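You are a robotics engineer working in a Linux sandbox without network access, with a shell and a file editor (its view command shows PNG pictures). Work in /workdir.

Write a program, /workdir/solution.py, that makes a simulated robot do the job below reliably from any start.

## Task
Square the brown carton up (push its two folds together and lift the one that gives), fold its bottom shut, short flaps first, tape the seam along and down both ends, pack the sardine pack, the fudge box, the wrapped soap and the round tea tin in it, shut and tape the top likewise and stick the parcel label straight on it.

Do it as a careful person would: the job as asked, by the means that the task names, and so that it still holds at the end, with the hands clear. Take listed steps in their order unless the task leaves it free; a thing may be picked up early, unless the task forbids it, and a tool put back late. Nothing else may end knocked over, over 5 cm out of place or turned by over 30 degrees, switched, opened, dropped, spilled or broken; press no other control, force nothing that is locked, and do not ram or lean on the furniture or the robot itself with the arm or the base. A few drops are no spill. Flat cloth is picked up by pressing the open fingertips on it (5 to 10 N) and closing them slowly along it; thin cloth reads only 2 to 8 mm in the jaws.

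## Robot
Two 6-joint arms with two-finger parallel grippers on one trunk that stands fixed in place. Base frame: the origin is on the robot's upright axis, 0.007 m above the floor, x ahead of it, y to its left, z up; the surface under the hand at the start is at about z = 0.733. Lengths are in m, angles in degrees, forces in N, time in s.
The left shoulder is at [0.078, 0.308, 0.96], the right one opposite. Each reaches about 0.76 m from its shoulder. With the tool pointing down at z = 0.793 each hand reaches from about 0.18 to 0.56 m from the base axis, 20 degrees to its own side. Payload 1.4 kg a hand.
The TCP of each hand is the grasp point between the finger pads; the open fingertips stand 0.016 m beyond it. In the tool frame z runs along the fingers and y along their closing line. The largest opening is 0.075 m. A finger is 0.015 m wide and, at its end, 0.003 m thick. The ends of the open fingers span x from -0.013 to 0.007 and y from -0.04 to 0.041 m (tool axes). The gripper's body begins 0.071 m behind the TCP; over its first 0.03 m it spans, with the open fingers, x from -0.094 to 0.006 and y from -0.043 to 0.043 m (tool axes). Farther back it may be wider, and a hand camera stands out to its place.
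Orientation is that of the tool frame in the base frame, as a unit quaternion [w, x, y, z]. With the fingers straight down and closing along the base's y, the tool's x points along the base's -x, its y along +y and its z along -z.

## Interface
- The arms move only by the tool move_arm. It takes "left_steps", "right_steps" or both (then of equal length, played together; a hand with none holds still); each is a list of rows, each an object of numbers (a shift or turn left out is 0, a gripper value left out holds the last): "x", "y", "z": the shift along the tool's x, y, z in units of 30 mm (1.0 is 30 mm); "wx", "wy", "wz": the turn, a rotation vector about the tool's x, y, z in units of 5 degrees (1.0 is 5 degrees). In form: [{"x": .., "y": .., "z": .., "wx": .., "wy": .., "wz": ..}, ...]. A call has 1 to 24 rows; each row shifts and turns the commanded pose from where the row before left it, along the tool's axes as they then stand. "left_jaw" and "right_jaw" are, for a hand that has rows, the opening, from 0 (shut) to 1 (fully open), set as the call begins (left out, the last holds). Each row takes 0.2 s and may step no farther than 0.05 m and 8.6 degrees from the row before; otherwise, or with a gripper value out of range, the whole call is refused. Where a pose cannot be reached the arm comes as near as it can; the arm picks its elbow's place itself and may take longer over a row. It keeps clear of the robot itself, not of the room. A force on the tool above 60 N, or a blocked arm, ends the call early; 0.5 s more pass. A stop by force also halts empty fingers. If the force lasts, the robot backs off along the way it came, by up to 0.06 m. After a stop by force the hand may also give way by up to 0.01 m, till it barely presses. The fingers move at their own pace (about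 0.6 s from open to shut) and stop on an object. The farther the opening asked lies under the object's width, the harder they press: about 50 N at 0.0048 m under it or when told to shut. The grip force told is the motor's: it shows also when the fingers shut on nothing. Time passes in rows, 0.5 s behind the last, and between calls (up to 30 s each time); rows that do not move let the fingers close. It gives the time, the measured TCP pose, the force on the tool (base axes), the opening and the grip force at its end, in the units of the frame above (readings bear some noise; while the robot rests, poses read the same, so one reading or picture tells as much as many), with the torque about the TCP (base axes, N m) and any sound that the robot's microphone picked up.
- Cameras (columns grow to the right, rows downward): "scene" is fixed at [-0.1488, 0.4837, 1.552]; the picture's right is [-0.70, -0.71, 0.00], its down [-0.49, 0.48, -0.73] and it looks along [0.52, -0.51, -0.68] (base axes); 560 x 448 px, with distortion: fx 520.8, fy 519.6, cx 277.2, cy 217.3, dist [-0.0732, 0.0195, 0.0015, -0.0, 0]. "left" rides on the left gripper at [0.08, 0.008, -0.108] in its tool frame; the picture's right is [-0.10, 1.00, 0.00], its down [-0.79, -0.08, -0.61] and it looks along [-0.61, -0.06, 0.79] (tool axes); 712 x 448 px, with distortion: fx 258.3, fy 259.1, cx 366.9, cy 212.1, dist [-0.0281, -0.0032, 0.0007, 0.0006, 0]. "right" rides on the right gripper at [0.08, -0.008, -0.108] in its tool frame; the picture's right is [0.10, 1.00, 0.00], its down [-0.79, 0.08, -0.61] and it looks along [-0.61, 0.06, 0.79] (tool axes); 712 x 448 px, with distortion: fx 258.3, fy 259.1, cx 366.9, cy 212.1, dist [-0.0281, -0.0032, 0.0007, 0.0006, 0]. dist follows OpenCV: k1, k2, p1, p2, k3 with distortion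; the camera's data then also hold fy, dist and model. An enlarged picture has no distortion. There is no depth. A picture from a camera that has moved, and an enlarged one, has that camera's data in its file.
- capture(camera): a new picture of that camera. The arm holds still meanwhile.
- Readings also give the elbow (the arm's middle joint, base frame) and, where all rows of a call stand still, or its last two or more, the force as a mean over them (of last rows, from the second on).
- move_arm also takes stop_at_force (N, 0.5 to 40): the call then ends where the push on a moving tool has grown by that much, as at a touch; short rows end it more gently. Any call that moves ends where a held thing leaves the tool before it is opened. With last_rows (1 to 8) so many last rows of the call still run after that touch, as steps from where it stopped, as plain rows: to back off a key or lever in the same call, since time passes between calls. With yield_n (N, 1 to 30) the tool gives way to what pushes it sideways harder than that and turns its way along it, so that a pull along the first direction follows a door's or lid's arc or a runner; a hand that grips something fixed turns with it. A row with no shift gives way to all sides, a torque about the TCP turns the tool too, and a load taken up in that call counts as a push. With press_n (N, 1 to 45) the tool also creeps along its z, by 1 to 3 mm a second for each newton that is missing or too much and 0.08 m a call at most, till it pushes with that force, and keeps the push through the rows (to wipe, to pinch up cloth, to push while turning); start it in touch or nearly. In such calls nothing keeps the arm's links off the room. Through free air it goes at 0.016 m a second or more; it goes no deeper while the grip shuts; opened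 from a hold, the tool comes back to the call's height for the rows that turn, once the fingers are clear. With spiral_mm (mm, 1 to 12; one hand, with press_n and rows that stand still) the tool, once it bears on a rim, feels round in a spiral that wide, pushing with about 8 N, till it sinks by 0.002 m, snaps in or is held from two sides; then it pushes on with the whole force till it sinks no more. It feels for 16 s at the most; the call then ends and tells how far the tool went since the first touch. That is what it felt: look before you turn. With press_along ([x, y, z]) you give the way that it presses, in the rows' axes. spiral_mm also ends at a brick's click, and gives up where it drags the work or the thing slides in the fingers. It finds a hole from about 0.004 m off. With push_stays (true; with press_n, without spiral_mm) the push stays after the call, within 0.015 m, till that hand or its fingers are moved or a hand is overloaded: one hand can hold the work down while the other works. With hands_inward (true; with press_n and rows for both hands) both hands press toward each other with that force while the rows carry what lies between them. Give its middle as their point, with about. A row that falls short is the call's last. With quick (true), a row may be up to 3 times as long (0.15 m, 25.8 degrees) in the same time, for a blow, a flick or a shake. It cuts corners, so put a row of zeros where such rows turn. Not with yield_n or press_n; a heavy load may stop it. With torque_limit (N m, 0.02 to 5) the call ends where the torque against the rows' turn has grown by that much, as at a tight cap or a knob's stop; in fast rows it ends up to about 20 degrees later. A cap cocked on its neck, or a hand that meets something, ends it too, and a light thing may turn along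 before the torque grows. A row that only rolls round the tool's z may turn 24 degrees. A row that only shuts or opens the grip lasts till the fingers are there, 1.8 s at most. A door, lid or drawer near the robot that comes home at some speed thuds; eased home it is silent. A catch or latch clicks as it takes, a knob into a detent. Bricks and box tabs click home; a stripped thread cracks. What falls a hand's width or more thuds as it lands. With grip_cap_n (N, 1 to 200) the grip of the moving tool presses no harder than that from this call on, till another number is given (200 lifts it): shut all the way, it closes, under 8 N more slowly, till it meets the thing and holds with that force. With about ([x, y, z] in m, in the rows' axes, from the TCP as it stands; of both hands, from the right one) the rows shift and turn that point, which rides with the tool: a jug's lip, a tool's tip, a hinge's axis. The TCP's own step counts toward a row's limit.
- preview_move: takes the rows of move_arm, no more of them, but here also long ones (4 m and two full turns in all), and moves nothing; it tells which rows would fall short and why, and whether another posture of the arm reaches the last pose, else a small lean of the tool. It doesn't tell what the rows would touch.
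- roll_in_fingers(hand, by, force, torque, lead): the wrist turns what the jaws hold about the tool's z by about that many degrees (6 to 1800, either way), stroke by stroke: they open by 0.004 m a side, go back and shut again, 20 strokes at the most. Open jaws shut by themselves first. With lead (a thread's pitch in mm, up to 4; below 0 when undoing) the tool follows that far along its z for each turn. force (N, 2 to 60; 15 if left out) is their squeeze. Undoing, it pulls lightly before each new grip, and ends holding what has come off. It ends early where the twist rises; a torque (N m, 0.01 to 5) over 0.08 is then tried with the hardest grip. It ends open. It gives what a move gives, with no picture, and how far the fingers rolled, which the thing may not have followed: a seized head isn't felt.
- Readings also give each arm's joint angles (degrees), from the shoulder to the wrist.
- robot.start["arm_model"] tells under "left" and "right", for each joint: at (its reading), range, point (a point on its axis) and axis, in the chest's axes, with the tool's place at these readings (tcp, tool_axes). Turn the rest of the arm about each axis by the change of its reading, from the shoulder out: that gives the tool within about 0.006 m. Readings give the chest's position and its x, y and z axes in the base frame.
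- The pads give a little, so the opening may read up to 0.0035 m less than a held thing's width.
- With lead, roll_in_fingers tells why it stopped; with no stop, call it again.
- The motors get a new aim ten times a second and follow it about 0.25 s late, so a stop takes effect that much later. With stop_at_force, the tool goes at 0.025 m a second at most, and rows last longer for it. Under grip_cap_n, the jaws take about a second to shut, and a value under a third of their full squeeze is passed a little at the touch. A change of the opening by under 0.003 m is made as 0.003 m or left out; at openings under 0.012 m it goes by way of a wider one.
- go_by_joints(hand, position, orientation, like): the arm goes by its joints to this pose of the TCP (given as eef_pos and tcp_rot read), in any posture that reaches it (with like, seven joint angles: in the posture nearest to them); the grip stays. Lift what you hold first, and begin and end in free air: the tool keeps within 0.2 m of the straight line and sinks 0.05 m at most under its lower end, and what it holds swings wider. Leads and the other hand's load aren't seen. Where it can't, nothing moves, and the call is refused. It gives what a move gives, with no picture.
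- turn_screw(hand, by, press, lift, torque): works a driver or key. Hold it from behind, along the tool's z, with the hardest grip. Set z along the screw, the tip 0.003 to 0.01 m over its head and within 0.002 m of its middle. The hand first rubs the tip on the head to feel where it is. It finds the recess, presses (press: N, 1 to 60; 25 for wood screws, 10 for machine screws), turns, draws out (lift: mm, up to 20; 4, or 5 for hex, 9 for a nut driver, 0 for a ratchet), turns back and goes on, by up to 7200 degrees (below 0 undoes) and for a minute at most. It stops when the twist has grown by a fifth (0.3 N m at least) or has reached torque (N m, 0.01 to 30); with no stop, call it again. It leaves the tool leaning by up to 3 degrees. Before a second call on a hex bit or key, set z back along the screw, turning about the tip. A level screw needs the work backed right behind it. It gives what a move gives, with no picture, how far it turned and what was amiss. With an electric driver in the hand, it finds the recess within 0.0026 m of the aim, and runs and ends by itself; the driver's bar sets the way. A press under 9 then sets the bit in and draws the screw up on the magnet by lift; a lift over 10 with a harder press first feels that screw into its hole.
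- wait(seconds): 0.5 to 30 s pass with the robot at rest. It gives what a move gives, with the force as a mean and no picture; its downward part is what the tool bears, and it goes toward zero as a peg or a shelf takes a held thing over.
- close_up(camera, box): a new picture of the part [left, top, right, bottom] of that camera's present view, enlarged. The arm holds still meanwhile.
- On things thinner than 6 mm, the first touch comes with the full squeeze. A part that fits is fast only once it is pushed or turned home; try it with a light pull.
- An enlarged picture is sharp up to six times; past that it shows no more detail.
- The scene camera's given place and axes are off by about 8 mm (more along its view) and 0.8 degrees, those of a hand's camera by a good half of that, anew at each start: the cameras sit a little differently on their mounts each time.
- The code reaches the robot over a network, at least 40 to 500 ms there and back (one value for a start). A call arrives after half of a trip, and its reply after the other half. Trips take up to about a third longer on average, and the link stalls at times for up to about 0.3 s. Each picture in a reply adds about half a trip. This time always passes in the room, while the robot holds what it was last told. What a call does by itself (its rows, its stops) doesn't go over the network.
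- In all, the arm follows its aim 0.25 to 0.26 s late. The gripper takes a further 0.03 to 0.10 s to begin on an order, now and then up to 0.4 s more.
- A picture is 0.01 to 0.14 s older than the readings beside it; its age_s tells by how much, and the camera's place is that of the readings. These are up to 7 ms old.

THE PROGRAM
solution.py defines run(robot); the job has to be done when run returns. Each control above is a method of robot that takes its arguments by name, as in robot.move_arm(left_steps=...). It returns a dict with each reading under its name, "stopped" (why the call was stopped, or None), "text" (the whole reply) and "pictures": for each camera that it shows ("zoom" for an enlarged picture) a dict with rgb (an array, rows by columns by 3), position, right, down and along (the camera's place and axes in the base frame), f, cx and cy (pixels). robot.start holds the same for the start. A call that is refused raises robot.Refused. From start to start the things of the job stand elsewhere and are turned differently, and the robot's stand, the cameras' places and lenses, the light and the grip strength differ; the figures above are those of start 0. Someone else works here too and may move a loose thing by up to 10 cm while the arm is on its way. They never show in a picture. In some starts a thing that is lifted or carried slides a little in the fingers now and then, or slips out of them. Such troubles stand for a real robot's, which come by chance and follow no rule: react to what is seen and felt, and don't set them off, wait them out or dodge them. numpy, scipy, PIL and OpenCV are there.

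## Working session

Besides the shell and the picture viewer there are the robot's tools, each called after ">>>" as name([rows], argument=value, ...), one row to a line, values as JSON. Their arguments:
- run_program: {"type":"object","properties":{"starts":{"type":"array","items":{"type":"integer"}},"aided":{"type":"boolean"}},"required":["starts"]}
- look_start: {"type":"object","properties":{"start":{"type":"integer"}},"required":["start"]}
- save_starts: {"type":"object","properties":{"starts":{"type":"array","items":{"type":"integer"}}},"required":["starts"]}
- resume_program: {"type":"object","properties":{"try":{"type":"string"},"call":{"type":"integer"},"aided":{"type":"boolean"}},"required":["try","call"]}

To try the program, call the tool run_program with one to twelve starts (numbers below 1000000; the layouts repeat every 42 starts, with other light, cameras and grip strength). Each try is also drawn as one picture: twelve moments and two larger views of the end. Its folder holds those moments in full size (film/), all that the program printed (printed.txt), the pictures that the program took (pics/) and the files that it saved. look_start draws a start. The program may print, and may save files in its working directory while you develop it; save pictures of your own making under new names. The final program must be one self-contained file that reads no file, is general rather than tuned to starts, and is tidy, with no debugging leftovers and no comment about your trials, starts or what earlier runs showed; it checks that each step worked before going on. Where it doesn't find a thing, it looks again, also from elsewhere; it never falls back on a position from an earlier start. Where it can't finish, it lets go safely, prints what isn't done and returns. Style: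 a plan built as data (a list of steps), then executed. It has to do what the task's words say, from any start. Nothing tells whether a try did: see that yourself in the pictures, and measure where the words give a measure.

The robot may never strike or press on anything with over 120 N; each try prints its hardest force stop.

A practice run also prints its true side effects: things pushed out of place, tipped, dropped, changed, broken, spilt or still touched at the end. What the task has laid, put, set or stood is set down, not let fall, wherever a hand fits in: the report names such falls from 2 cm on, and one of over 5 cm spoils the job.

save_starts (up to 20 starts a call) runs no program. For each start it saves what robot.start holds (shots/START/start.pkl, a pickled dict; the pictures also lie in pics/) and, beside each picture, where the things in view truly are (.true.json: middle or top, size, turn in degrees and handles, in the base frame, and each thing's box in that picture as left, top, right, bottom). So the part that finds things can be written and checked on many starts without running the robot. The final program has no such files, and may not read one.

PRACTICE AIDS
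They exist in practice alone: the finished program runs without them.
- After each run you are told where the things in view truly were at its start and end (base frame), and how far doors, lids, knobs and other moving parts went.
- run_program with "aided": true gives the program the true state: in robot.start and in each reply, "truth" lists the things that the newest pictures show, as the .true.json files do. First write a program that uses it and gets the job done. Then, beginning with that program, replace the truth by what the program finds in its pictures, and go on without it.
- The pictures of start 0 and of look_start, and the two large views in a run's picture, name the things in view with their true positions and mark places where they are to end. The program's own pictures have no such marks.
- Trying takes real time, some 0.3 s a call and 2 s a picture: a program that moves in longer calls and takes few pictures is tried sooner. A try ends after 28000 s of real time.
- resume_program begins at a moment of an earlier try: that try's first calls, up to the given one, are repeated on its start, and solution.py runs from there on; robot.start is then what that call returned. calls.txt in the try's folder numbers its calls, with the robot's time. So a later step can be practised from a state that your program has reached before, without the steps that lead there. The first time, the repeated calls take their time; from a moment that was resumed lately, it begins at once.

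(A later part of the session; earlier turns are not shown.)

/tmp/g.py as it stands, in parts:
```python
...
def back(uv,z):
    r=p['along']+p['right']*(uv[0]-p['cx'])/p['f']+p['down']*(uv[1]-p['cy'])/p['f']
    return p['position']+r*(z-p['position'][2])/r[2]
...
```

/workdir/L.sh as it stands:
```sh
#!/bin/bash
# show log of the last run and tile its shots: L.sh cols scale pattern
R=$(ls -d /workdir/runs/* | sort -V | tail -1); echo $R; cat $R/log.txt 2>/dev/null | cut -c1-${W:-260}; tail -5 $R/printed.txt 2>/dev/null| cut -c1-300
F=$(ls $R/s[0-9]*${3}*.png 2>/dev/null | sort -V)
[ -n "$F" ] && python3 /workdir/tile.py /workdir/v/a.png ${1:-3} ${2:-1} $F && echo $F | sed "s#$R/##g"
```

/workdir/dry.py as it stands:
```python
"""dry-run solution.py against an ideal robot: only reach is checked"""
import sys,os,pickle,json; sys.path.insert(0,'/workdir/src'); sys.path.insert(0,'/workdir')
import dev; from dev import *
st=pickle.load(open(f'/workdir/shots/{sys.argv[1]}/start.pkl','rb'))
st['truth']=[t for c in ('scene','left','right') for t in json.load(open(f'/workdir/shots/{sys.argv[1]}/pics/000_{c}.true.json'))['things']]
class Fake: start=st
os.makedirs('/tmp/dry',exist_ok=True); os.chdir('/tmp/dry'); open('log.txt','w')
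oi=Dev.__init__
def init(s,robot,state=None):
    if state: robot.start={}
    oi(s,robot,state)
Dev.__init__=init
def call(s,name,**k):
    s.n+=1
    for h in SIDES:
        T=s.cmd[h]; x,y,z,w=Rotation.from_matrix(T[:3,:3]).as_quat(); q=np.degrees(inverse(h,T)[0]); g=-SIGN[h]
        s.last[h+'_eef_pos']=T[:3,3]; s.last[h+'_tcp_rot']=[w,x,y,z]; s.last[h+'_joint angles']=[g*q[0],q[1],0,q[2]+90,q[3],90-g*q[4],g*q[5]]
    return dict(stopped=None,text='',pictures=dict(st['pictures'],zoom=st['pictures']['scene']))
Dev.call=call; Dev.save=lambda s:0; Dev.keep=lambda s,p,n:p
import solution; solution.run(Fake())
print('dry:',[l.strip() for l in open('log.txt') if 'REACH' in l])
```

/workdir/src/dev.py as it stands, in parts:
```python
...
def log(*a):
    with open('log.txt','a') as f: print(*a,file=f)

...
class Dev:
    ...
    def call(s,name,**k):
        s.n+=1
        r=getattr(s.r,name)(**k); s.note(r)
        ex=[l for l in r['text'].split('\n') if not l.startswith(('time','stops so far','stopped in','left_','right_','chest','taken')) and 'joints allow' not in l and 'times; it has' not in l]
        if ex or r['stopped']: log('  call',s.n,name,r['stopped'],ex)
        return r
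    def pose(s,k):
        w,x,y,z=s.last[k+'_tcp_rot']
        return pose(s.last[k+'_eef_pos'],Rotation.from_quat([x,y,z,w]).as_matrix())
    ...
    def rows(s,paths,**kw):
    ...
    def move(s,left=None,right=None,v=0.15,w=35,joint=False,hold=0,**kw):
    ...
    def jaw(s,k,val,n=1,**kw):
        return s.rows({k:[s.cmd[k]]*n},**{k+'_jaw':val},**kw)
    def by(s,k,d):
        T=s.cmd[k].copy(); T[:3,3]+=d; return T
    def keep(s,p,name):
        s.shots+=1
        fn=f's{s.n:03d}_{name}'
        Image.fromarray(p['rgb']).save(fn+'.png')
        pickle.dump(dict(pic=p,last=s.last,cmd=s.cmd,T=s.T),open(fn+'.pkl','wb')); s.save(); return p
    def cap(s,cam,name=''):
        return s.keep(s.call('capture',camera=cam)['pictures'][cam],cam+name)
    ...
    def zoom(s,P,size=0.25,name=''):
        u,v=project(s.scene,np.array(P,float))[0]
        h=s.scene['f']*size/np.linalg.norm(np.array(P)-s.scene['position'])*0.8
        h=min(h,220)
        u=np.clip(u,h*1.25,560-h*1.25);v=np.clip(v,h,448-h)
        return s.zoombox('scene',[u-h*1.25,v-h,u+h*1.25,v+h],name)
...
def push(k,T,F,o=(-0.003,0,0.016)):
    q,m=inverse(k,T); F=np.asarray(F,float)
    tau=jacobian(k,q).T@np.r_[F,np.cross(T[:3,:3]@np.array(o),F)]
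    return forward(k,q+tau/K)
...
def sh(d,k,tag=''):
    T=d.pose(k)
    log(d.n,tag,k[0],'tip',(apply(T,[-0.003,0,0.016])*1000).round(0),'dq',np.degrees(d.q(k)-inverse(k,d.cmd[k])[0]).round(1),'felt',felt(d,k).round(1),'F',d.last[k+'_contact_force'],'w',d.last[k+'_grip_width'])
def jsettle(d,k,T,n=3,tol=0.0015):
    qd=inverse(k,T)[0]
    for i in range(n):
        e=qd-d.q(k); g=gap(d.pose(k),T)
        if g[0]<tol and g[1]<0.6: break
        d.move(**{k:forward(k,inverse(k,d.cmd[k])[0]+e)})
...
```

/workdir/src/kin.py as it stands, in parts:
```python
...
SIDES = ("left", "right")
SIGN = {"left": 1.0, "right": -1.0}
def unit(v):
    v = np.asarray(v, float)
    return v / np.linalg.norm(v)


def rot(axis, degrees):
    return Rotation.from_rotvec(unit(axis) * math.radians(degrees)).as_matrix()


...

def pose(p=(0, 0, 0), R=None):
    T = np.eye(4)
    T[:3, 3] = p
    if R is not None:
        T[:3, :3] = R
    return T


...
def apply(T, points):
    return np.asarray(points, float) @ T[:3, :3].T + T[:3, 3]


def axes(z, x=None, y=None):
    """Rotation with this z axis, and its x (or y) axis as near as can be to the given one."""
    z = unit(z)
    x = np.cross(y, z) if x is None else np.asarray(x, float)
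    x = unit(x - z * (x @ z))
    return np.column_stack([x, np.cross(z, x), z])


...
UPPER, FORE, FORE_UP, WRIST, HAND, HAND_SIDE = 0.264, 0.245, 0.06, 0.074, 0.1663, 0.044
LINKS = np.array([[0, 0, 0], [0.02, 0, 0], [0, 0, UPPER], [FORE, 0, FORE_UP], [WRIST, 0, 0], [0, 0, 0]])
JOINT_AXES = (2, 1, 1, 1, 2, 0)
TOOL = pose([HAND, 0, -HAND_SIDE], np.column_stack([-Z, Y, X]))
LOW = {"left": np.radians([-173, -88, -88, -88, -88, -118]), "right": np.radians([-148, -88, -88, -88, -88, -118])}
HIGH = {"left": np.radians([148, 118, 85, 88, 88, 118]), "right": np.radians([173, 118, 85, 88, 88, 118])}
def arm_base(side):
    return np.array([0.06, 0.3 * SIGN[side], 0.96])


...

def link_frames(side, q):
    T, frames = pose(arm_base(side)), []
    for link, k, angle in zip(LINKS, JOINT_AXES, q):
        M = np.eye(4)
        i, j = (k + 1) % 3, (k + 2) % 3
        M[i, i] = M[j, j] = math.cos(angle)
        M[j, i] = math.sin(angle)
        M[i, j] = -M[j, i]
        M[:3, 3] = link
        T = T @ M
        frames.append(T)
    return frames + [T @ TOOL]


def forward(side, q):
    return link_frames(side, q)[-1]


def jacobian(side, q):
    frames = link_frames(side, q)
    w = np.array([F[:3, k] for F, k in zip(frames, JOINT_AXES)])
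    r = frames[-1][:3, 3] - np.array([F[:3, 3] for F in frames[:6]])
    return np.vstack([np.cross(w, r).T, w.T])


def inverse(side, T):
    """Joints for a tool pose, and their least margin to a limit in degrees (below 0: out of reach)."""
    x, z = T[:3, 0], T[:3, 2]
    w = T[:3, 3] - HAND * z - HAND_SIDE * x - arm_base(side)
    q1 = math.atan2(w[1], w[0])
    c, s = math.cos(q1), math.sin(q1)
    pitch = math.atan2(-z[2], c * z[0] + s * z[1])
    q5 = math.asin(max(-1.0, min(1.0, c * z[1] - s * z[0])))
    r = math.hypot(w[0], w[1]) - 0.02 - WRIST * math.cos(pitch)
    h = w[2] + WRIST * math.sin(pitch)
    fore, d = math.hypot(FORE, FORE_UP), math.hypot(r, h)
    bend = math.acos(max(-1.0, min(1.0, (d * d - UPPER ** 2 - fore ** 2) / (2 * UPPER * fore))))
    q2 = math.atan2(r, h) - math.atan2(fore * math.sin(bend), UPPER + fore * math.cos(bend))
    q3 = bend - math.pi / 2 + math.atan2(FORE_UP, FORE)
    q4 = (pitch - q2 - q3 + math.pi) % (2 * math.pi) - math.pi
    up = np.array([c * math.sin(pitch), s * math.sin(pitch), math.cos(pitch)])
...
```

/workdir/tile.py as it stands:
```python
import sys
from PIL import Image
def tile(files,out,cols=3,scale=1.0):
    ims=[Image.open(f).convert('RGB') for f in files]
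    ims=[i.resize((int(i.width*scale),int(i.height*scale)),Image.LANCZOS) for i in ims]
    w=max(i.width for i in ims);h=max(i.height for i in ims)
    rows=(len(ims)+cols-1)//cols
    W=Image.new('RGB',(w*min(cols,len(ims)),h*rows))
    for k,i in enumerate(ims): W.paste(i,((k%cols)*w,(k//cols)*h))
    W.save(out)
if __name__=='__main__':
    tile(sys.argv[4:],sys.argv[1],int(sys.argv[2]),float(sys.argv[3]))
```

View /workdir/v/a.png

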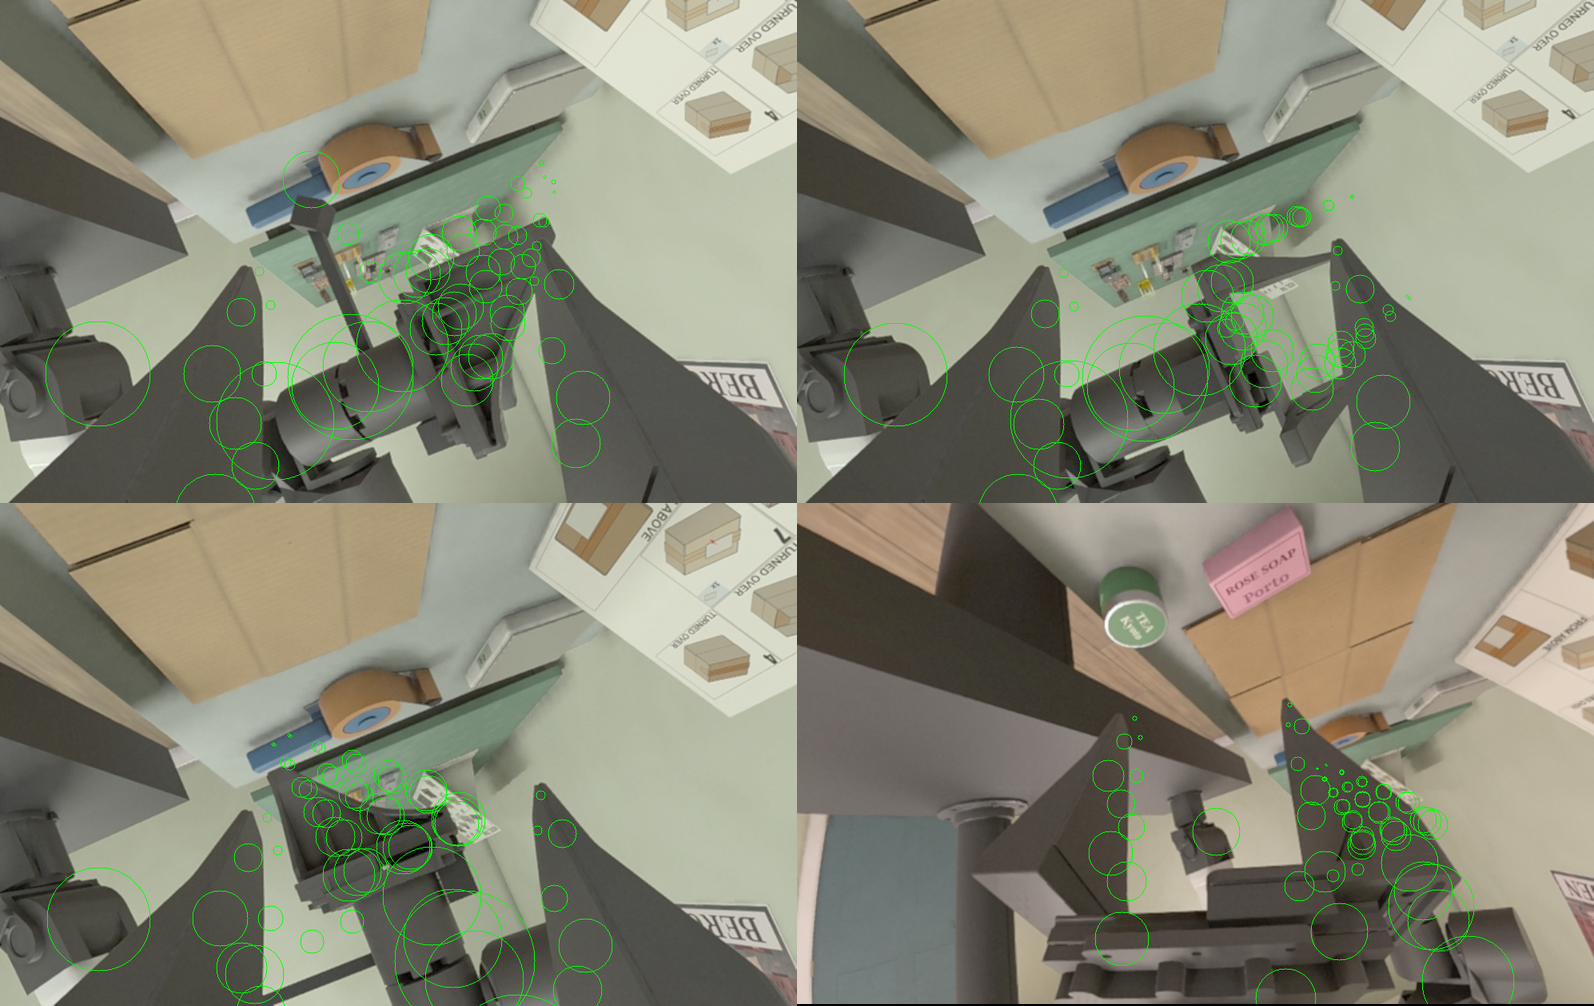

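```bash
cd /workdir && python3 - <<'E'
s=open('src/kin.py').read()
i=s.index('def link_frames')
s=s[:i]+'''def link_frames(side, q):
    """Frames of the six links and of the tool, for one joint vector or an array of them."""
    q = np.asarray(q)
    T, frames = pose(arm_base(side)), []
    for n, (link, k) in enumerate(zip(LINKS, JOINT_AXES)):
        M = np.tile(pose(link), q.shape[:-1] + (1, 1))
        i, j = (k + 1) % 3, (k + 2) % 3
        M[..., i, i] = M[..., j, j] = np.cos(q[..., n])
        M[..., j, i] = np.sin(q[..., n])
        M[..., i, j] = -M[..., j, i]
        T = T @ M
        frames.append(T)
    return frames + [T @ TOOL]


def forward(side, q):
    return link_frames(side, q)[-1]


def jacobian(side, q):
    frames = link_frames(side, q)
    w = np.array([F[:3, k] for F, k in zip(frames, JOINT_AXES)])
    r = frames[-1][:3, 3] - np.array([F[:3, 3] for F in frames[:6]])
    return np.vstack([np.cross(w, r).T, w.T])


def inverse(side, T):
    """Joints for tool poses, and their least margin to a limit in degrees (below 0: out of reach)."""
    x, y, z = (np.moveaxis(T[..., :3, k], -1, 0) for k in range(3))
    w = np.moveaxis((T @ [-HAND_SIDE, 0, -HAND, 1])[..., :3] - arm_base(side), -1, 0)
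    q1 = np.arctan2(w[1], w[0])
    c, s = np.cos(q1), np.sin(q1)
    pitch = np.arctan2(-z[2], c * z[0] + s * z[1])
    q5 = np.arcsin(np.clip(c * z[1] - s * z[0], -1, 1))
    r = np.hypot(w[0], w[1]) - 0.02 - WRIST * np.cos(pitch)
    h = w[2] + WRIST * np.sin(pitch)
    fore, d = math.hypot(FORE, FORE_UP), np.hypot(r, h)
    bend = np.arccos(np.clip((d * d - UPPER ** 2 - fore ** 2) / (2 * UPPER * fore), -1, 1))
    q2 = np.arctan2(r, h) - np.arctan2(fore * np.sin(bend), UPPER + fore * np.cos(bend))
    q3 = bend - math.pi / 2 + math.atan2(FORE_UP, FORE)
    q4 = (pitch - q2 - q3 + math.pi) % (2 * math.pi) - math.pi
    up = np.array([c * np.sin(pitch), s * np.sin(pitch), np.cos(pitch)])
    q = np.stack([q1, q2, q3, q4, q5, np.arctan2((up * y).sum(0), -(up * x).sum(0))], -1)
    margin = np.degrees(np.minimum(q - LOW[side], HIGH[side] - q).min(-1))
    return q, np.minimum(margin, 500 * (UPPER + fore - d))
'''
s=s.replace('''def pose(p=(0, 0, 0), R=None):
    T = np.eye(4)
    T[:3, 3] = p
    if R is not None:
        T[:3, :3] = R
    return T''','''def pose(p=(0, 0, 0), R=np.eye(3)):
    T = np.tile(np.eye(4), np.broadcast_shapes(np.shape(p)[:-1], np.shape(R)[:-2]) + (1, 1))
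    T[..., :3, 3], T[..., :3, :3] = p, R
    return T''')
s=s.replace('''    return Rotation.from_rotvec(unit(axis) * math.radians(degrees)).as_matrix()''','''    return Rotation.from_rotvec(np.multiply.outer(np.radians(degrees), unit(axis))).as_matrix()''')
open('src/kin.py','w').write(s)
E
cat > src/body.py <<'E'
from kin import *

TIP = np.array([-0.003, 0.0, 0.016])
ARM_BALLS = {1: [(0, 0, 0.13, 0.042), (0, 0, 0.2, 0.042)],
             2: [(0, 0, 0, 0.055), (0.06, 0, 0.06, 0.045), (0.12, 0, 0.06, 0.038), (0.18, 0, 0.06, 0.038)],
             3: [(0, 0, 0, 0.045), (0.03, 0, 0.05, 0.035), (0.074, 0, 0.06, 0.037)]}
TRUNK = [(pose([0.0, 0, 0.86]), (0.15, 0.38, 0.025)), (pose([0, 0, 1.2]), (0.05, 0.05, 0.4))]


def hand_balls(opening):
    """Balls (x, y, z, radius) in the tool frame that cover a hand."""
    balls = []
    for s in (0.0, 0.2, 0.45, 0.7, 0.95):
        r = 0.0015 + 0.011 * s
        for x in np.linspace(0.005 - r, -0.010 - 0.078 * s + r, 2 + (s > 0.5)):
            balls += [(x, side * (opening / 2 + r), 0.0145 - 0.078 * s, r) for side in (1, -1)]
    balls += [(x, y, -0.085, 0.016) for x in (-0.008, -0.044, -0.080) for y in (-0.029, 0.029)]
    balls += [(-0.044, 0, z, 0.032) for z in (-0.12, -0.15, -0.175)]
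    return np.array(balls + [(0.01, 0, -0.124, 0.008), (0.045, 0, -0.122, 0.008), (0.088, 0, -0.118, 0.018)])


def arm_balls(side, q, opening, held=()):
    """Centres and radii of the balls that cover an arm, its hand and what it holds."""
    frames = link_frames(side, q)
    groups = [(frames[6], np.vstack([hand_balls(opening), *held]))] + [(frames[k], np.array(b)) for k, b in ARM_BALLS.items()]
    centres = [B[:, :3] @ np.swapaxes(F[..., :3, :3], -1, -2) + F[..., None, :3, 3] for F, B in groups]
    return np.concatenate(centres, -2), np.concatenate([B[:, 3] for _, B in groups])


def box_distance(points, box):
    T, half = box
    d = np.abs((points - T[:3, 3]) @ T[:3, :3]) - half
    outside = np.maximum(d, 0)
    return np.sqrt(np.einsum("...k,...k", outside, outside)) + np.minimum(d.max(-1), 0)


def tool_turns():
    """An even spread of tool orientations, from level to straight down."""
    n = np.arange(200) + 0.5
    z = 0.1 - 1.1 * n / len(n)
    ways = np.c_[np.sqrt(1 - z * z) * np.cos(2.39996 * n), np.sqrt(1 - z * z) * np.sin(2.39996 * n), z]
    return np.concatenate([axes(way, X) @ rot(Z, np.arange(0, 360, 20)) for way in ways])


ANY_TURN = tool_turns()

# The carton's frame: origin in its middle, x along the seam, z towards its top. Sizes are to the walls' middles.
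LENGTH, WIDTH, HEIGHT, FLAP, CARD = 0.244, 0.174, 0.101, 0.085, 0.004
WALLS = ("left", "back", "right", "front")
ENDS = {"top": 1, "bottom": -1}


def carton_plates(B, corner=90.0, flaps=None):
    """Walls and flaps as boxes, each with x along the crease, y outward and z away from the middle or the crease."""
    u = rot(Z, 180 - corner) @ X
    along, across = (LENGTH - CARD) * X, (WIDTH - CARD) * u
    plates = {}
    for wall, middle, span in zip(WALLS, (along, across, -along, -across), (-across, along, across, -along)):
        W = B @ pose(middle / 2, axes(Z, span)) @ pose(CARD / 2 * Y)
        half, rim = np.linalg.norm(span) / 2, HEIGHT / 2 - 0.0035 * (wall in ("left", "right"))
        plates[wall] = W, (half, CARD / 2, rim)
        for end, s in ENDS.items():
            crease = W @ pose(s * rim * Z, axes(s * Z, y=Y) @ rot(X, (flaps or {}).get((wall, end), 0.0)))
            plates[wall, end] = crease @ pose(FLAP / 2 * Z), (half - 0.002, CARD / 2, FLAP / 2)
    return plates
E
cat > src/plan.py <<'E'
"""development planner on top of Dev"""
from dev import *
from body import *
def shortfall(d,k,Q,boxes,touch=(),opening=None,held=(),other=True):
    """how badly each joint vector lacks clearance (0 good, 1 touching)"""
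    if opening is None: opening=d.last[k+'_grip_width']
    P,r=arm_balls(k,Q,opening,held)
    H=hand_balls(opening); far=np.ones(len(r)); far[:len(H)]=0.016-H[:,2]
    want=np.clip(0.3*far,0.002,0.025)
    bad=((1-(P[...,2]-r-d.zt)/want)*(far>0.01)).max(-1)
    for b in list(boxes)+TRUNK: bad=np.maximum(bad,(1-(box_distance(P,b)-r)/0.025).max(-1))
    for b in touch: bad=np.maximum(bad,((1-(box_distance(P,b)-r)/want)*(far>0.01)).max(-1))
    if other is not False:
        o=SIDES[k=='left']; qo=d.q(o) if other is True else inverse(o,other)[0]
        Po,ro=arm_balls(o,qo,d.last[o+'_grip_width'],getattr(d,'held',{}).get(o,())); m=r>0.006; mo=ro>0.006
        D=np.linalg.norm(P[...,m,None,:]-Po[mo],axis=-1)-r[m,None]-ro[mo]
        bad=np.maximum(bad,1-D.min((-1,-2))/0.03)
    return np.maximum(bad,0)
def choose(d,k,pts,boxes,touch,turns=ANY_TURN,prefer=0,o=TIP,near=0.02,**kw):
    """one orientation for a fingertip stroke; touch = list (per point) of boxes"""
    cost=np.zeros(len(turns))+prefer; Q=[]; M=[]
    for p in pts:
        q,m=inverse(k,pose(p-turns@o,turns)); Q.append(q); M.append(m)
    m=np.min(M,0); cost+=np.maximum(0,1-m/20)**2*2+10*(m<2)+near*((Q[0]-d.q(k))**2).sum(-1)
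    ix=np.argsort(cost)[:min(900,max(20,(m>0).sum()))]
    bad=np.max([shortfall(d,k,q[ix],boxes,t,**kw) for q,t in zip(Q,touch)],0)
    j=np.argmin(cost[ix]+3*bad**2); i=ix[j]
    log('   choose',k,'margin',m[i].round(),'bad',bad[j].round(2),'z',turns[i][:,2].round(2),'x',turns[i][:,0].round(2),'q',np.degrees(Q[0][i]).round())
    return turns[i]
def route(d,k,T,boxes,touch=(),**kw):
    a,b=inverse(k,d.cmd[k])[0],inverse(k,T)[0]; rng=np.random.default_rng(0)
    ends=shortfall(d,k,np.array([a,b]),boxes,touch,**kw)
    u=np.linspace(0,1,25)[:,None]
    allow=np.maximum(ends[0]*np.clip(1.3-4*u[:,0],0,1),ends[1]*np.clip(1.3-4*(1-u[:,0]),0,1))
    def paths(V): return a+u*(b-a)+3*u*(1-u)**2*V[:,None,0]+3*u*u*(1-u)*V[:,None,1]
    def cost(V):
        Q=paths(V); bad=np.maximum(shortfall(d,k,Q,boxes,touch,**kw)-allow,0)
        lim=np.maximum(0,np.maximum(LOW[k]-Q,Q-HIGH[k])).sum((1,2))+np.maximum(0,np.radians(-70)-Q[...,2]).sum(1)
        return (bad**2).sum(1)*5+20*lim,np.linalg.norm(np.diff(Q,axis=1)*[1,1,1,.5,.5,.3],axis=2).sum(1)
    best=np.zeros((2,6))
    if cost(best[None])[0][0]>0.05:
        for it,s in enumerate((1,0.7,1,0.5,0.5,0.3,0.2,0.1)):
            V=best*rng.uniform(0.6,1,(80,1,1))+rng.normal(size=(80,2,6))*s*rng.uniform(0.2,1,(80,1,1)); V[0]=best
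            c,l=cost(V); i=np.argmin(c+l); best=V[i]
            if c[i]<0.05 and it>2: break
        if c[i]>0.3: log('   route',k,'cost',c[i].round(2),l[i].round(2),ends.round(2))
    u=np.linspace(0,1,101)[:,None]; Q=paths(best[None])[0]; F=forward(k,Q)
    step=[max(g[0]/0.04,g[1]/8,np.abs(q1-q0).max()/0.2) for g,q0,q1 in zip(map(gap,F,F[1:]),Q,Q[1:])]; s=np.r_[0,np.cumsum(step)]
    u=np.interp(np.linspace(0,s[-1],int(s[-1]*1.02)+2)[1:],s,u[:,0])[:,None]
    return list(forward(k,paths(best[None])[0]))
def go(d,k,T,boxes,touch=(),jaw=None,**kw):
    if jaw is not None: kw['opening']=max(jaw*0.075,d.last[k+'_grip_width'])
    return d.rows({k:route(d,k,T,boxes,touch,**kw)},**({} if jaw is None else {k+'_jaw':jaw}))
def carton(d):
    """true pose, corner and flap angles"""
    T=d.T; ws=[(T[w+' wall']['n'],T[w+' wall']['now'] if w!='back' else 180-T[w+' wall']['now']) for w in ('left','right','back') if w+' wall' in T]
    corner=max(ws)[1]; flaps={(w,e):T[f'{w} {e} flap']['now'] for w in WALLS for e in ENDS if f'{w} {e} flap' in T}
    P=carton_plates(np.eye(4),corner,flaps); A=[];B=[];n=[]
    for k,(M,h) in P.items():
        name='brown carton' if k=='front' else k+' wall' if isinstance(k,str) else f'{k[0]} {k[1]} flap'
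        if name in T: A.append(M[:3,3]);B.append(T[name]['centre']);n.append(T[name]['n'])
    m=np.array(n)==max(n); A=np.array(A)[m];B=np.array(B)[m]
    R=Rotation.align_vectors(B-B.mean(0),A-A.mean(0))[0].as_matrix()
    return pose(B.mean(0)-R@A.mean(0),R),corner,flaps
def state(d,tag=''):
    B,c,f=carton(d)
    log(d.n,tag,'t',round(d.last['time']),'B',((B[:3,3]-[0,0,d.zt])*1000).round(),'x',B[:3,0].round(2),'z',B[:3,2].round(2),'corner',c,'bot',[round(f.get((w,'bottom'),0)) for w in WALLS],'top',[round(f.get((w,'top'),0)) for w in WALLS])
    return B,c,f
def things(d,skip=()):
    return [(pose(t['centre'],rot(Z,t['yaw'])),np.array(t['size'])/2) for n,t in d.T.items() if 'centre' in t and 'size' in t and n!='brown carton' and not any(s in n for s in skip)]
def plates(*a): return list(carton_plates(*a).values())
E
python3 - <<'E'
import sys; sys.path.insert(0,'src')
from plan import *
class R: start={}
os.chdir('/tmp/dry'); open('log.txt','w')
for n in (31,35,36):
    d=Dev(R(),f'009_start9/st{n}.pkl'); d.zt=0.74
    B,c,f=state(d)
    P=carton_plates(B,c,f)
    print([ (np.array(d.T[nm]['centre'])-P[k][0][:3,3]).round(3).tolist() for k,nm in (('left','left wall'),('back','back wall'),('front','brown carton'),(('left','bottom'),'left bottom flap'))])
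print(open('log.txt').read()); print(d.T.keys())
t=time.time(); q,m=inverse('left',pose([0.4,0,0.9],ANY_TURN)); print((m>0).mean(),time.time()-t); t=time.time(); shortfall(d,'left',q[:900],things(d),plates(B,c,f)); print(time.time()-t)
E
```

```text
[[-0.0, -0.0, -0.0], [-0.0, 0.0, 0.0], [0.0, -0.0, 0.001], [-0.001, -0.0, -0.0]]
[[-0.0, -0.0, 0.0], [-0.0, 0.0, 0.0], [-0.0, -0.0, 0.0], [-0.0, -0.0, 0.0]]
[[-0.0, -0.0, 0.0], [-0.0, 0.0, -0.0], [0.0, -0.0, 0.0], [-0.001, 0.0, 0.0]]
31  t 47 B [430. -59.  90.] x [0.14 0.99 0.03] z [ 0.99 -0.14  0.01] corner 135.0 bot [0, 0, 0, 1] top [2, 0, 0, 0]
35  t 52 B [ 425. -103.   89.] x [0.12 0.99 0.  ] z [ 0.99 -0.12  0.  ] corner 90.5 bot [0, 0, 0, 1] top [1, 0, 0, 0]
36  t 53 B [ 423. -123.   86.] x [0.12 0.99 0.  ] z [ 0.99 -0.12  0.  ] corner 76.7 bot [0, 0, 0, 1] top [1, 0, 0, 0]

dict_keys(['brown carton', 'sardine pack', 'inside', 'fudge box', 'wrapped soap', 'round tea tin', 'parcel label', 'front bottom flap', 'left bottom flap', 'back bottom flap', 'right bottom flap', 'left wall', 'back wall', 'right wall', 'label feeder', 'front top flap', 'left top flap', 'right top flap', 'back top flap'])
0.28583333333333333 0.0020918846130371094
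0.1805858612060547
```

```bash
cd /workdir && cat >> src/plan.py <<'E'
def track(d,k,cands,boxes,touch,prefer=None,start=0.02,**kw):
    """one pose per waypoint out of the candidates, by dynamic programming"""
    prev=d.q(k)[None]; total=np.zeros(1); back=[]; keep=[]; info=[]
    for i,(T,t) in enumerate(zip(cands,touch)):
        q,m=inverse(k,T); c=np.maximum(0,1-m/20)**2*2+10*(m<2)+(0 if prefer is None else prefer[i])
        ix=np.argsort(c)[:min(700,max(5,(m>0).sum()))]; q=q[ix]; bad=shortfall(d,k,q,boxes,t,**kw)
        D=(q*q).sum(1)[:,None]+(prev*prev).sum(1)-2*q@prev.T
        D=total+D*(3 if i else start); back.append(D.argmin(1)); total=D.min(1)+c[ix]+3*bad**2; prev=q; keep.append(T[ix]); info.append(np.c_[m[ix],bad])
    j=total.argmin(); out=[]; I=[]
    for b,T,f in zip(back[::-1],keep[::-1],info[::-1]): out.insert(0,T[j]); I.insert(0,f[j]); j=b[j]
    I=np.array(I); log('   track',k,'margins',I[:,0].round(),'bad',I[:,1].round(1),'z',out[0][:3,2].round(2),out[-1][:3,2].round(2))
    return out
def lathe(d,Bs,driver,wall,at=(0,0,0),opening=0.075,corner=90,flaps=None,boxes=()):
    """poses for both hands; wall = unit vector (carton frame) of the left hand's wall"""
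    n=np.array(wall,float); half=abs(n@[LENGTH,WIDTH,0])/2+0.002; spread=np.cross(Z,n); out={}
    touch=[plates(B,corner,flaps) for B in Bs]
    for k in SIDES:
        m=n*SIGN[k]; p=m*half+at
        if k==driver:
            R=np.concatenate([axes(-m,y=s*spread)@rot(Y,np.arange(-66,67,3)) for s in (1,-1)])
            out[k]=track(d,k,[B@pose(p-R@TIP,R) for B in Bs],boxes,touch,opening=opening,other=False)
        else:
            out[k]=track(d,k,[pose(apply(B,p)-ANY_TURN@TIP,ANY_TURN) for B in Bs],boxes,touch,prefer=[2*(1+ANY_TURN[:,:,2]@(B[:3,:3]@m))**2 for B in Bs],opening=0,other=False,start=0.3)
    return out
E
cat > solution.py <<'E'
import sys; sys.path.insert(0,'/workdir/src')
from plan import *
def run(robot):
    d=Dev(robot,'009_start9/st35.pkl'); d.zt=zt=0.74
    B,c,f=state(d); W=things(d)+[(pose([0.72,-0.1,0.87]),(0.097,0.21,0.13))]
    p0=B[:3,3]; p1=np.array([0.41,-0.14,zt+0.185]); ax=B[:3,0]
    Bs=[B,pose(p1-[0,0,0.03],B[:3,:3])]+[pose(p1,rot(Z,a/90*15)@rot(ax,a)@B[:3,:3]) for a in (15,30,45,60,75,90)]
    Bs+=[pose([0.41,-0.14,zt+0.133],Bs[-1][:3,:3])]
    H=lathe(d,Bs,'left',X,boxes=W); d.H=H; d.Bs=Bs
    go(d,'left',pose(0.03*ax)@H['left'][0],W,plates(B,c,f),jaw=1); state(d)
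    jsettle(d,'left',pose(0.01*ax)@H['left'][0]); state(d)
    d.move(left=H['left'][0],right=H['right'][0],v=0.06); state(d)
    def hold(i,F): return {k:push(k,H[k][i],-SIGN[k]*F*Bs[i][:3,0]+0.7*Z) for k in SIDES}
    d.move(**hold(0,9),v=0.05); state(d); sh(d,'left'); sh(d,'right'); d.zoom(p1-[0,0,0.05],0.3)
    for i in range(1,len(Bs)):
        d.move(**hold(i,9),v=0.08,w=25); state(d,i)
        if i in (1,4,7,8): sh(d,'left'); sh(d,'right'); d.zoom(p1-[0,0,0.05],0.3)
    d.move(**hold(-1,0),v=0.05); state(d)
    d.move(**{k:pose(SIGN[k]*0.04*Bs[-1][:3,0])@H[k][-1] for k in SIDES},v=0.05); state(d);  d.zoom(p1-[0,0,0.05],0.3)
E
python3 dry.py 9; grep -E "track|route" /tmp/dry/log.txt; sed -i "s/'stops so far',//; s/('time',/('time','stops so far',/" src/dev.py
```

```text
dry: []
   track left margins [ 3. 14. 20. 13. 10. 19. 21. 31. 28.] bad [0.5 0.  0.  0.  0.  0.  0.  0.  0. ] z [ 0.09 -1.   -0.  ] [ 0.14 -0.98 -0.16]
   track right margins [29. 21. 21. 21. 21. 21. 21. 21. 21.] bad [0. 0. 0. 0. 0. 0. 0. 0. 0.] z [ 0.23  0.83 -0.51] [ 0.36  0.85 -0.39]
```

>>> resume_program(try="009_start9", call=35, aided=true)

```text
start 9: the program ran to its end; ended at 86 s after 22 calls; force stops 0; side effects: gift carton back is still touched; picture: runs/018_start9/film.png
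truly, at the start (base frame, m): brown carton middle [0.442, -0.023, 0.742], turned -98.0 degrees; sardine pack middle [0.343, 0.222, 0.754], turned -174.0 degrees; brown carton inside top [0.398, -0.016, 0.829], turned -98.0 degrees; fudge box middle [0.32, 0.341, 0.76], turned 26.0 degrees; wrapped soap middle [0.438, 0.256, 0.755], turned -89.0 degrees; round tea tin middle [0.519, 0.308, 0.76], turned -158.0 degrees; parcel label middle [0.58, 0.167, 0.815], turned -56.0 degrees; brown carton front bottom flap middle [0.349, -0.01, 0.742], turned to 0.0 degrees (shut 90.0, open 0.0); brown carton left bottom flap middle [0.358, 0.025, 0.749], turned to 0.0 degrees (shut 90.0, open 0.0); brown carton back bottom flap middle [0.325, -0.178, 0.752], turned to 0.0 degrees (shut 90.0, open 0.0); brown carton right bottom flap middle [0.324, -0.213, 0.745], turned to -0.0 degrees (shut 90.0, open 0.0); brown carton left wall middle [0.447, 0.012, 0.749], turned to 2.0 degrees (shut 90.0, open 0.0); brown carton back wall middle [0.418, -0.191, 0.752], turned to 178.0 degrees (shut 90.0, open 0.0); brown carton right wall middle [0.413, -0.226, 0.745], turned to 2.0 degrees (shut 90.0, open 0.0); label feeder middle [0.601, 0.181, 0.778], turned -56.0 degrees; brown carton front top flap middle [0.535, -0.036, 0.742], turned to 0.0 degrees (shut 90.0, open 0.0)
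truly, at the end (base frame, m): brown carton middle [0.427, -0.149, 0.743], turned -99.0 degrees; sardine pack middle [0.343, 0.222, 0.754], turned -174.0 degrees; fudge box middle [0.32, 0.341, 0.76], turned 26.0 degrees; round tea tin middle [0.519, 0.308, 0.76], turned -158.0 degrees; parcel label middle [0.602, 0.214, 0.816], turned -55.0 degrees; brown carton back wall middle [0.414, -0.25, 0.883], turned to 126.8 degrees (shut 90.0, open 0.0); brown carton right wall middle [0.401, -0.32, 0.812], turned to 53.2 degrees (shut 90.0, open 0.0); brown carton back top flap middle [0.507, -0.265, 0.881], turned to 0.2 degrees (shut 90.0, open 0.0); brown carton right top flap middle [0.49, -0.334, 0.81], turned to -0.0 degrees (shut 90.0, open 0.0); brown carton left bottom flap middle [0.351, -0.066, 0.816], turned to 0.2 degrees (shut 90.0, open 0.0); brown carton back bottom flap middle [0.322, -0.235, 0.885], turned to 0.2 degrees (shut 90.0, open 0.0); brown carton left wall middle [0.44, -0.08, 0.814], turned to 53.2 degrees (shut 90.0, open 0.0); brown carton right bottom flap middle [0.313, -0.305, 0.814], turned to -0.0 degrees (shut 90.0, open 0.0); brown carton left top flap middle [0.529, -0.095, 0.812], turned to 0.6 degrees (shut 90.0, open 0.0); brown carton front bottom flap middle [0.335, -0.134, 0.746], turned to 0.5 degrees (shut 90.0, open 0.0); brown carton front top flap middle [0.52, -0.164, 0.742], turned to 1.4 degrees (shut 90.0, open 0.0)
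truly, parts that move: brown carton front bottom flap turns from 90 (shut) to 0 (open) degrees: 0 at the start, 0 to 0.8 on the way, 0.5 at the end; brown carton left bottom flap turns from 90 (shut) to 0 (open) degrees: 0 at the start, 0 to 0.2 on the way, 0.2 at the end; brown carton back bottom flap turns from 90 (shut) to 0 (open) degrees: 0 at the start, 0 to 0.2 on the way, 0.2 at the end; brown carton right bottom flap turns from 90 (shut) to 0 (open) degrees: -0 at the start, -0 to -0 on the way, -0 at the end; brown carton left wall turns from 90 (shut) to 0 (open) degrees: 2 at the start, 2 to 135 on the way, 53.2 at the end; brown carton back wall turns from 90 (shut) to 0 (open) degrees: 178 at the start, 45 to 178 on the way, 126.8 at the end; brown carton right wall turns from 90 (shut) to 0 (open) degrees: 2 at the start, 2 to 135 on the way, 53.2 at the end; brown carton front top flap turns from 90 (shut) to 0 (open) degrees: 0 at the start, 0 to 1.4 on the way, 1.4 at the end
```

```bash
cd /workdir && ./L.sh 3 0.8
```

```text
/workdir/runs/018_start9
35  t 52 B [ 425. -103.   89.] x [0.12 0.99 0.  ] z [ 0.99 -0.12  0.  ] corner 90.5 bot [0, 0, 0, 1] top [1, 0, 0, 0]
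   track left margins [ 3. 14. 20. 13.  4. 11. 21. 31. 28.] bad [0.5 0.  0.  0.  0.  0.  0.  0.  0. ] z [ 0.09 -1.   -0.  ] [ 0.14 -0.98 -0.16]
   track right margins [29. 21. 21. 21. 21. 21. 21. 21. 21.] bad [0. 0. 0. 0. 0. 0. 0. 0. 0.] z [ 0.23  0.83 -0.51] [ 0.36  0.85 -0.39]
36  t 57 B [ 439. -129.   85.] x [0.23 0.97 0.  ] z [ 0.97 -0.23  0.  ] corner 106.3 bot [0, 0, 0, 1] top [1, 0, 0, 0]
38  t 59 B [ 439. -129.   86.] x [ 0.23  0.97 -0.  ] z [ 0.97 -0.23 -0.  ] corner 106.3 bot [0, 0, 0, 1] top [1, 0, 0, 0]
39  t 61 B [ 442. -120.   83.] x [0.23 0.97 0.01] z [ 0.97 -0.23  0.  ] corner 112.6 bot [0, 0, 0, 1] top [1, 0, 0, 0]
40  t 62 B [ 443. -118.   84.] x [0.23 0.97 0.02] z [ 0.97 -0.23  0.  ] corner 113.4 bot [0, 0, 0, 1] top [1, 0, 0, 0]
40  l tip [441.  21. 832.] dq [ 2.8  0.5  0.2 -1.5 -0.1 -2.2] felt [0.9 9.7 2.3] F [-0.9, 15.0, 1.0] w 0.0745
40  r tip [ 416. -228.  847.] dq [-2.8 -2.2 -0.5 -0.7 -3.8  0.2] felt [ -1.7 -11.3   3. ] F [-3.2, -14.8, 6.5] w 0.0
42 1 t 64 B [ 435. -143.  115.] x [0.21 0.95 0.22] z [ 0.98 -0.22 -0.  ] corner 109.3 bot [0, 0, 0, 1] top [1, 0, 0, 0]
42  l tip [429. -21. 893.] dq [ 2.3  2.6 -1.1 -5.1 -0.2 -2.6] felt [1.1 7.7 5. ] F [5.4, 7.9, -4.3] w 0.0745
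42  r tip [ 396. -253.  896.] dq [-0.7  0.8 -0.3 -3.6 -3.2  1.9] felt [ 2.8 -2.3 -2.4] F [3.9, -10.5, -2.2] w 0.0
44 2 t 66 B [ 426. -155.  123.] x [0.16 0.94 0.29] z [ 0.99 -0.16 -0.  ] corner 107.5 bot [0, 0, 0, 1] top [1, 0, 0, 0]
45 3 t 68 B [ 423. -173.   86.] x [ 0.16  0.99 -0.  ] z [ 0.99 -0.16 -0.  ] corner 73.4 bot [0, 0, 0, 0] top [1, 0, 0, 0]
46 4 t 69 B [ 423. -174.   85.] x [0.16 0.99 0.  ] z [ 0.99 -0.16 -0.  ] corner 73.2 bot [0, 0, 0, 0] top [1, 0, 0, 0]
46  l tip [395. -37. 936.] dq [-0.4  2.5 -0.9 -3.8 -1.   0.1] felt [ 0.4 -2.1  2.3] F [6.5, -1.7, -5.0] w 0.0745
46  r tip [ 398. -240.  936.] dq [ 0.1 -0.2  1.1 -0.9 -0.  -0.4] felt [ 0.4  0.5 -0.7] F [-4.7, 2.6, -1.0] w 0.0
49 5 t 78 B [ 423. -174.   85.] x [0.16 0.99 0.  ] z [ 0.99 -0.16 -0.  ] corner 73.2 bot [0, 0, 0, 0] top [1, 0, 0, 0]
50 6 t 79 B [ 423. -174.   85.] x [0.16 0.99 0.  ] z [ 0.99 -0.16 -0.  ] corner 73.2 bot [0, 0, 0, 0] top [1, 0, 0, 0]
51 7 t 81 B [ 423. -174.   85.] x [0.16 0.99 0.  ] z [ 0.99 -0.16 -0.  ] corner 73.2 bot [0, 0, 0, 0] top [1, 0, 0, 0]
51  l tip [385. -34. 932.] dq [-0.2  2.6  0.4 -3.8 -0.9  0.1] felt [-0.5 -0.6  1.9] F [1.5, 1.1, -4.7] w 0.0745
51  r tip [ 408. -235.  939.] dq [ 0.2 -1.   1.6 -0.6  0.2 -0.2] felt [-0.3  1.  -0.5] F [-6.4, 3.6, -0.4] w 0.0
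53 8 t 82 B [ 423. -172.   86.] x [0.16 0.99 0.  ] z [ 0.99 -0.16 -0.  ] corner 74.7 bot [0, 0, 0, 0] top [1, 0, 0, 0]
53  l tip [383. -34. 892.] dq [-0.3  0.1  0.7 -1.1 -0.6 -1.8] felt [-1.1  0.   0.8] F [-3.6, 3.9, 3.0] w 0.0745
53  r tip [ 415. -232.  916.] dq [ 0.3 -2.6 -0.7  1.8  3.9  2.3] felt [-0.5  1.2  4.5] F [-1.1, -1.9, 9.2] w 0.0
55  t 84 B [ 423. -178.   84.] x [ 0.16  0.99 -0.  ] z [ 0.99 -0.16 -0.01] corner 70.2 bot [0, 0, 0, 0] top [1, 0, 0, 0]
56  t 86 B [ 421. -200.   74.] x [ 0.16  0.99 -0.  ] z [ 0.99 -0.16 -0.03] corner 53.400000000000006 bot [0, 0, 0, 0] top [1, 0, 0, 0]
s041_zscene.png s043_zscene.png s047_zscene.png s052_zscene.png s054_zscene.png s057_zscene.png
```

View /workdir/v/a.png

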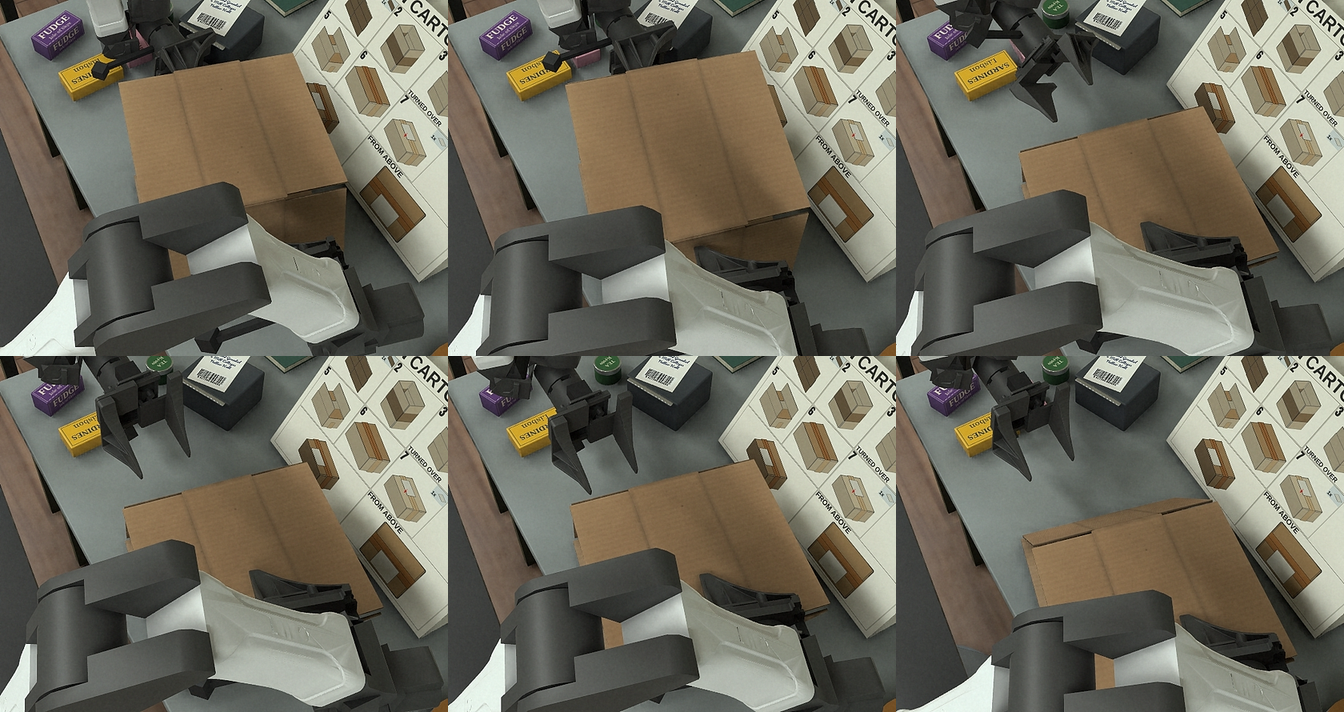

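```bash
cd /workdir
cat > /tmp/a.py <<'E'
import sys; sys.path.insert(0,'/workdir/src')
from plan import *
s=pickle.load(open('/workdir/runs/009_start9/st35.pkl','rb')); print(s['T']['label feeder'],s['T']['parcel label'])
s=pickle.load(open('/workdir/runs/018_start9/st36.pkl','rb')); print(s['T']['label feeder'])
s=pickle.load(open('/workdir/runs/018_start9/st56.pkl','rb')); print(s['T'].get('carton leaflet'),s['T'].get('blue tape gun'))
class R: start={}
os.chdir('/tmp/dry'); d=Dev(R(),'009_start9/st35.pkl'); d.zt=zt=0.74
def pinch(B,wall,bend,lean,sgn,depth=0.02,off=0):
    F=carton_plates(B,90,{(wall,'bottom'):bend})[wall,'bottom'][0]
    return F@pose([off,0,FLAP/2-depth],rot(Y,lean)@axes(-Z,y=sgn*Y))
for x in (0.32,0.38,0.44,0.52):
  for y in (-0.2,-0.1,0):
    out=[]
    for k in SIDES:
      for b0 in (0,-30,-55):
        B0=pose([x,y,zt+0.089],axes(X,Y)); B1=pose([max(x-0.05,0.3),y,zt+0.14],axes(-Z,Y)); best=(-99,)
        lean=np.arange(-60,61,3)
        for sg in (1,-1):
            q0,m0=inverse(k,pinch(B0,k,b0,lean,sg)); bad=shortfall(d,k,q0,[],opening=0.03,other=False)
            m1=np.max([inverse(k,pinch(B1,k,b,lean,sg))[1] for b in (0,-20,-40,-55)],0)
            m=np.minimum(m0,m1)-100*(bad>0.7); i=m.argmax(); best=max(best,(int(m[i]),int(lean[i])))
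        out.append(best)
    print(x,y,out)
E
python3 /tmp/a.py
```

```text
{'name': 'label feeder', 'centre': [0.601, 0.181, 0.778], 'size': [0.12, 0.118, 0.075], 'yaw': -56.0, 'tilt': 0, 'foot_top_z': [0.74, 0.815], 'n': 0} {'name': 'parcel label', 'centre': [0.58, 0.167, 0.815], 'size': [0.076, 0.114, 0.0], 'yaw': -56.0, 'tilt': 0, 'foot_top_z': [0.815, 0.816], 'n': 35}
{'name': 'label feeder', 'centre': [0.592, 0.194, 0.778], 'size': [0.12, 0.118, 0.075], 'yaw': -66.0, 'tilt': 0, 'foot_top_z': [0.74, 0.815], 'n': 36}
None None
0.32 -0.2 [(-74, 27), (-72, 24), (-81, 30), (-99,), (-34, -57), (-15, -30)]
0.32 -0.1 [(-80, 21), (-94, 27), (-99,), (-99,), (-99,), (-99,)]
0.32 0 [(-89, 12), (-99,), (-99,), (-89, -12), (-99,), (-99,)]
0.38 -0.2 [(-75, 24), (-71, 21), (21, 24), (-99,), (-2, -12), (-11, -21)]
0.38 -0.1 [(-80, 18), (-92, 24), (5, 24), (-99,), (-99,), (0, -12)]
0.38 0 [(-94, 15), (-99,), (-2, 21), (-94, -15), (-99,), (-2, -21)]
0.44 -0.2 [(22, 18), (22, 18), (19, 18), (-23, -21), (-10, -12), (-10, -12)]
0.44 -0.1 [(7, 18), (7, 18), (7, 18), (-15, -18), (-15, -18), (-7, -12)]
0.44 0 [(-7, 18), (-8, 18), (0, 12), (-7, -18), (-8, -18), (0, -12)]
0.52 -0.2 [(-1, 12), (-1, 12), (-1, 12), (-30, -15), (-28, -12), (-28, -12)]
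0.52 -0.1 [(-3, 12), (-3, 12), (-3, 12), (-27, -12), (-27, -12), (-23, -12)]
0.52 0 [(-23, 12), (-23, 12), (-23, 12), (-23, -12), (-23, -12), (-23, -12)]
```

```bash
cd /workdir && cat >> src/plan.py <<'E'
def pinch(F,lean,sgn,depth=0.02,off=0):
    return F@pose([off,0,FLAP/2-depth],rot(Y,lean)@axes(-Z,y=sgn*Y))
E
sed -i 's/lim=np.maximum(0,np.maximum(LOW\[k\]-Q,Q-HIGH\[k\])).sum((1,2))/lim=np.maximum(0,np.maximum(LOW[k]-Q,Q-HIGH[k])).sum((1,2))+np.maximum(0,np.abs(Q[...,4])-max(1.3,abs(a[4]),abs(b[4]))).sum(1)/' src/plan.py
cat > solution.py <<'E'
import sys; sys.path.insert(0,'/workdir/src')
from plan import *
def run(robot):
    d=Dev(robot,'009_start9/st35.pkl'); d.zt=zt=0.74
    B,c,f=state(d); W=things(d)+[(pose([0.72,-0.1,0.87]),(0.097,0.21,0.13))]
    d.move(left=d.by('left',[-0.02,0.05,0.08])); B,c,f=state(d)
    F=carton_plates(B,c,f)['left','bottom'][0]
    T=max((pinch(F,l,s,0.025) for l in (20,) for s in (1,-1)),key=lambda T:inverse('left',T)[1])
    P=pose(0.06*F[:3,2])@T
    go(d,'left',P,W,plates(B,c,f),jaw=0.6); state(d); jsettle(d,'left',P); d.cap('left')
    d.move(left=d.by('left',-0.06*F[:3,2]),v=0.06); jsettle(d,'left',T); state(d); d.jaw('left',0,4); B,c,f=state(d); sh(d,'left'); d.cap('left')
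    d.move(right=d.by('right',[0,-0.06,0.02]),v=0.06); state(d,'released')
    d.move(right=pose([0.3,-0.55,0.98],axes(-Z,-X)),joint=True)
    d.move(left=pose([0,-0.08,0])@T,v=0.06); state(d,'dragged'); G=inv(B)@T; B=pose([0,-0.08,0])@B
    for h in (0.03,0.06,0.1):
        d.move(left=pose([0,0,h])@B@G,v=0.06); state(d,h)
    d.zoom(B[:3,3],0.3)
    for a in (15,30,45,60,75,90):
        d.move(left=pose([-0.0004*a,0,0.1 if a<80 else 0.06])@B@pose(R=rot(X,a))@G,v=0.08); state(d,a)
        if a%45==0: d.zoom(B[:3,3],0.3)
E
python3 dry.py 9; grep -E "track|route" /tmp/dry/log.txt
```

```text
dry: ['OUT OF REACH 52 left -15.0 [-48.  56. -76. 103.   6. -41.]', 'OUT OF REACH 53 left -40.7 [-44.  59. -76. 111.  -3. -37.]', 'OUT OF REACH 54 left -57.1 [-40.  67. -76. 116. -11. -32.]']
```

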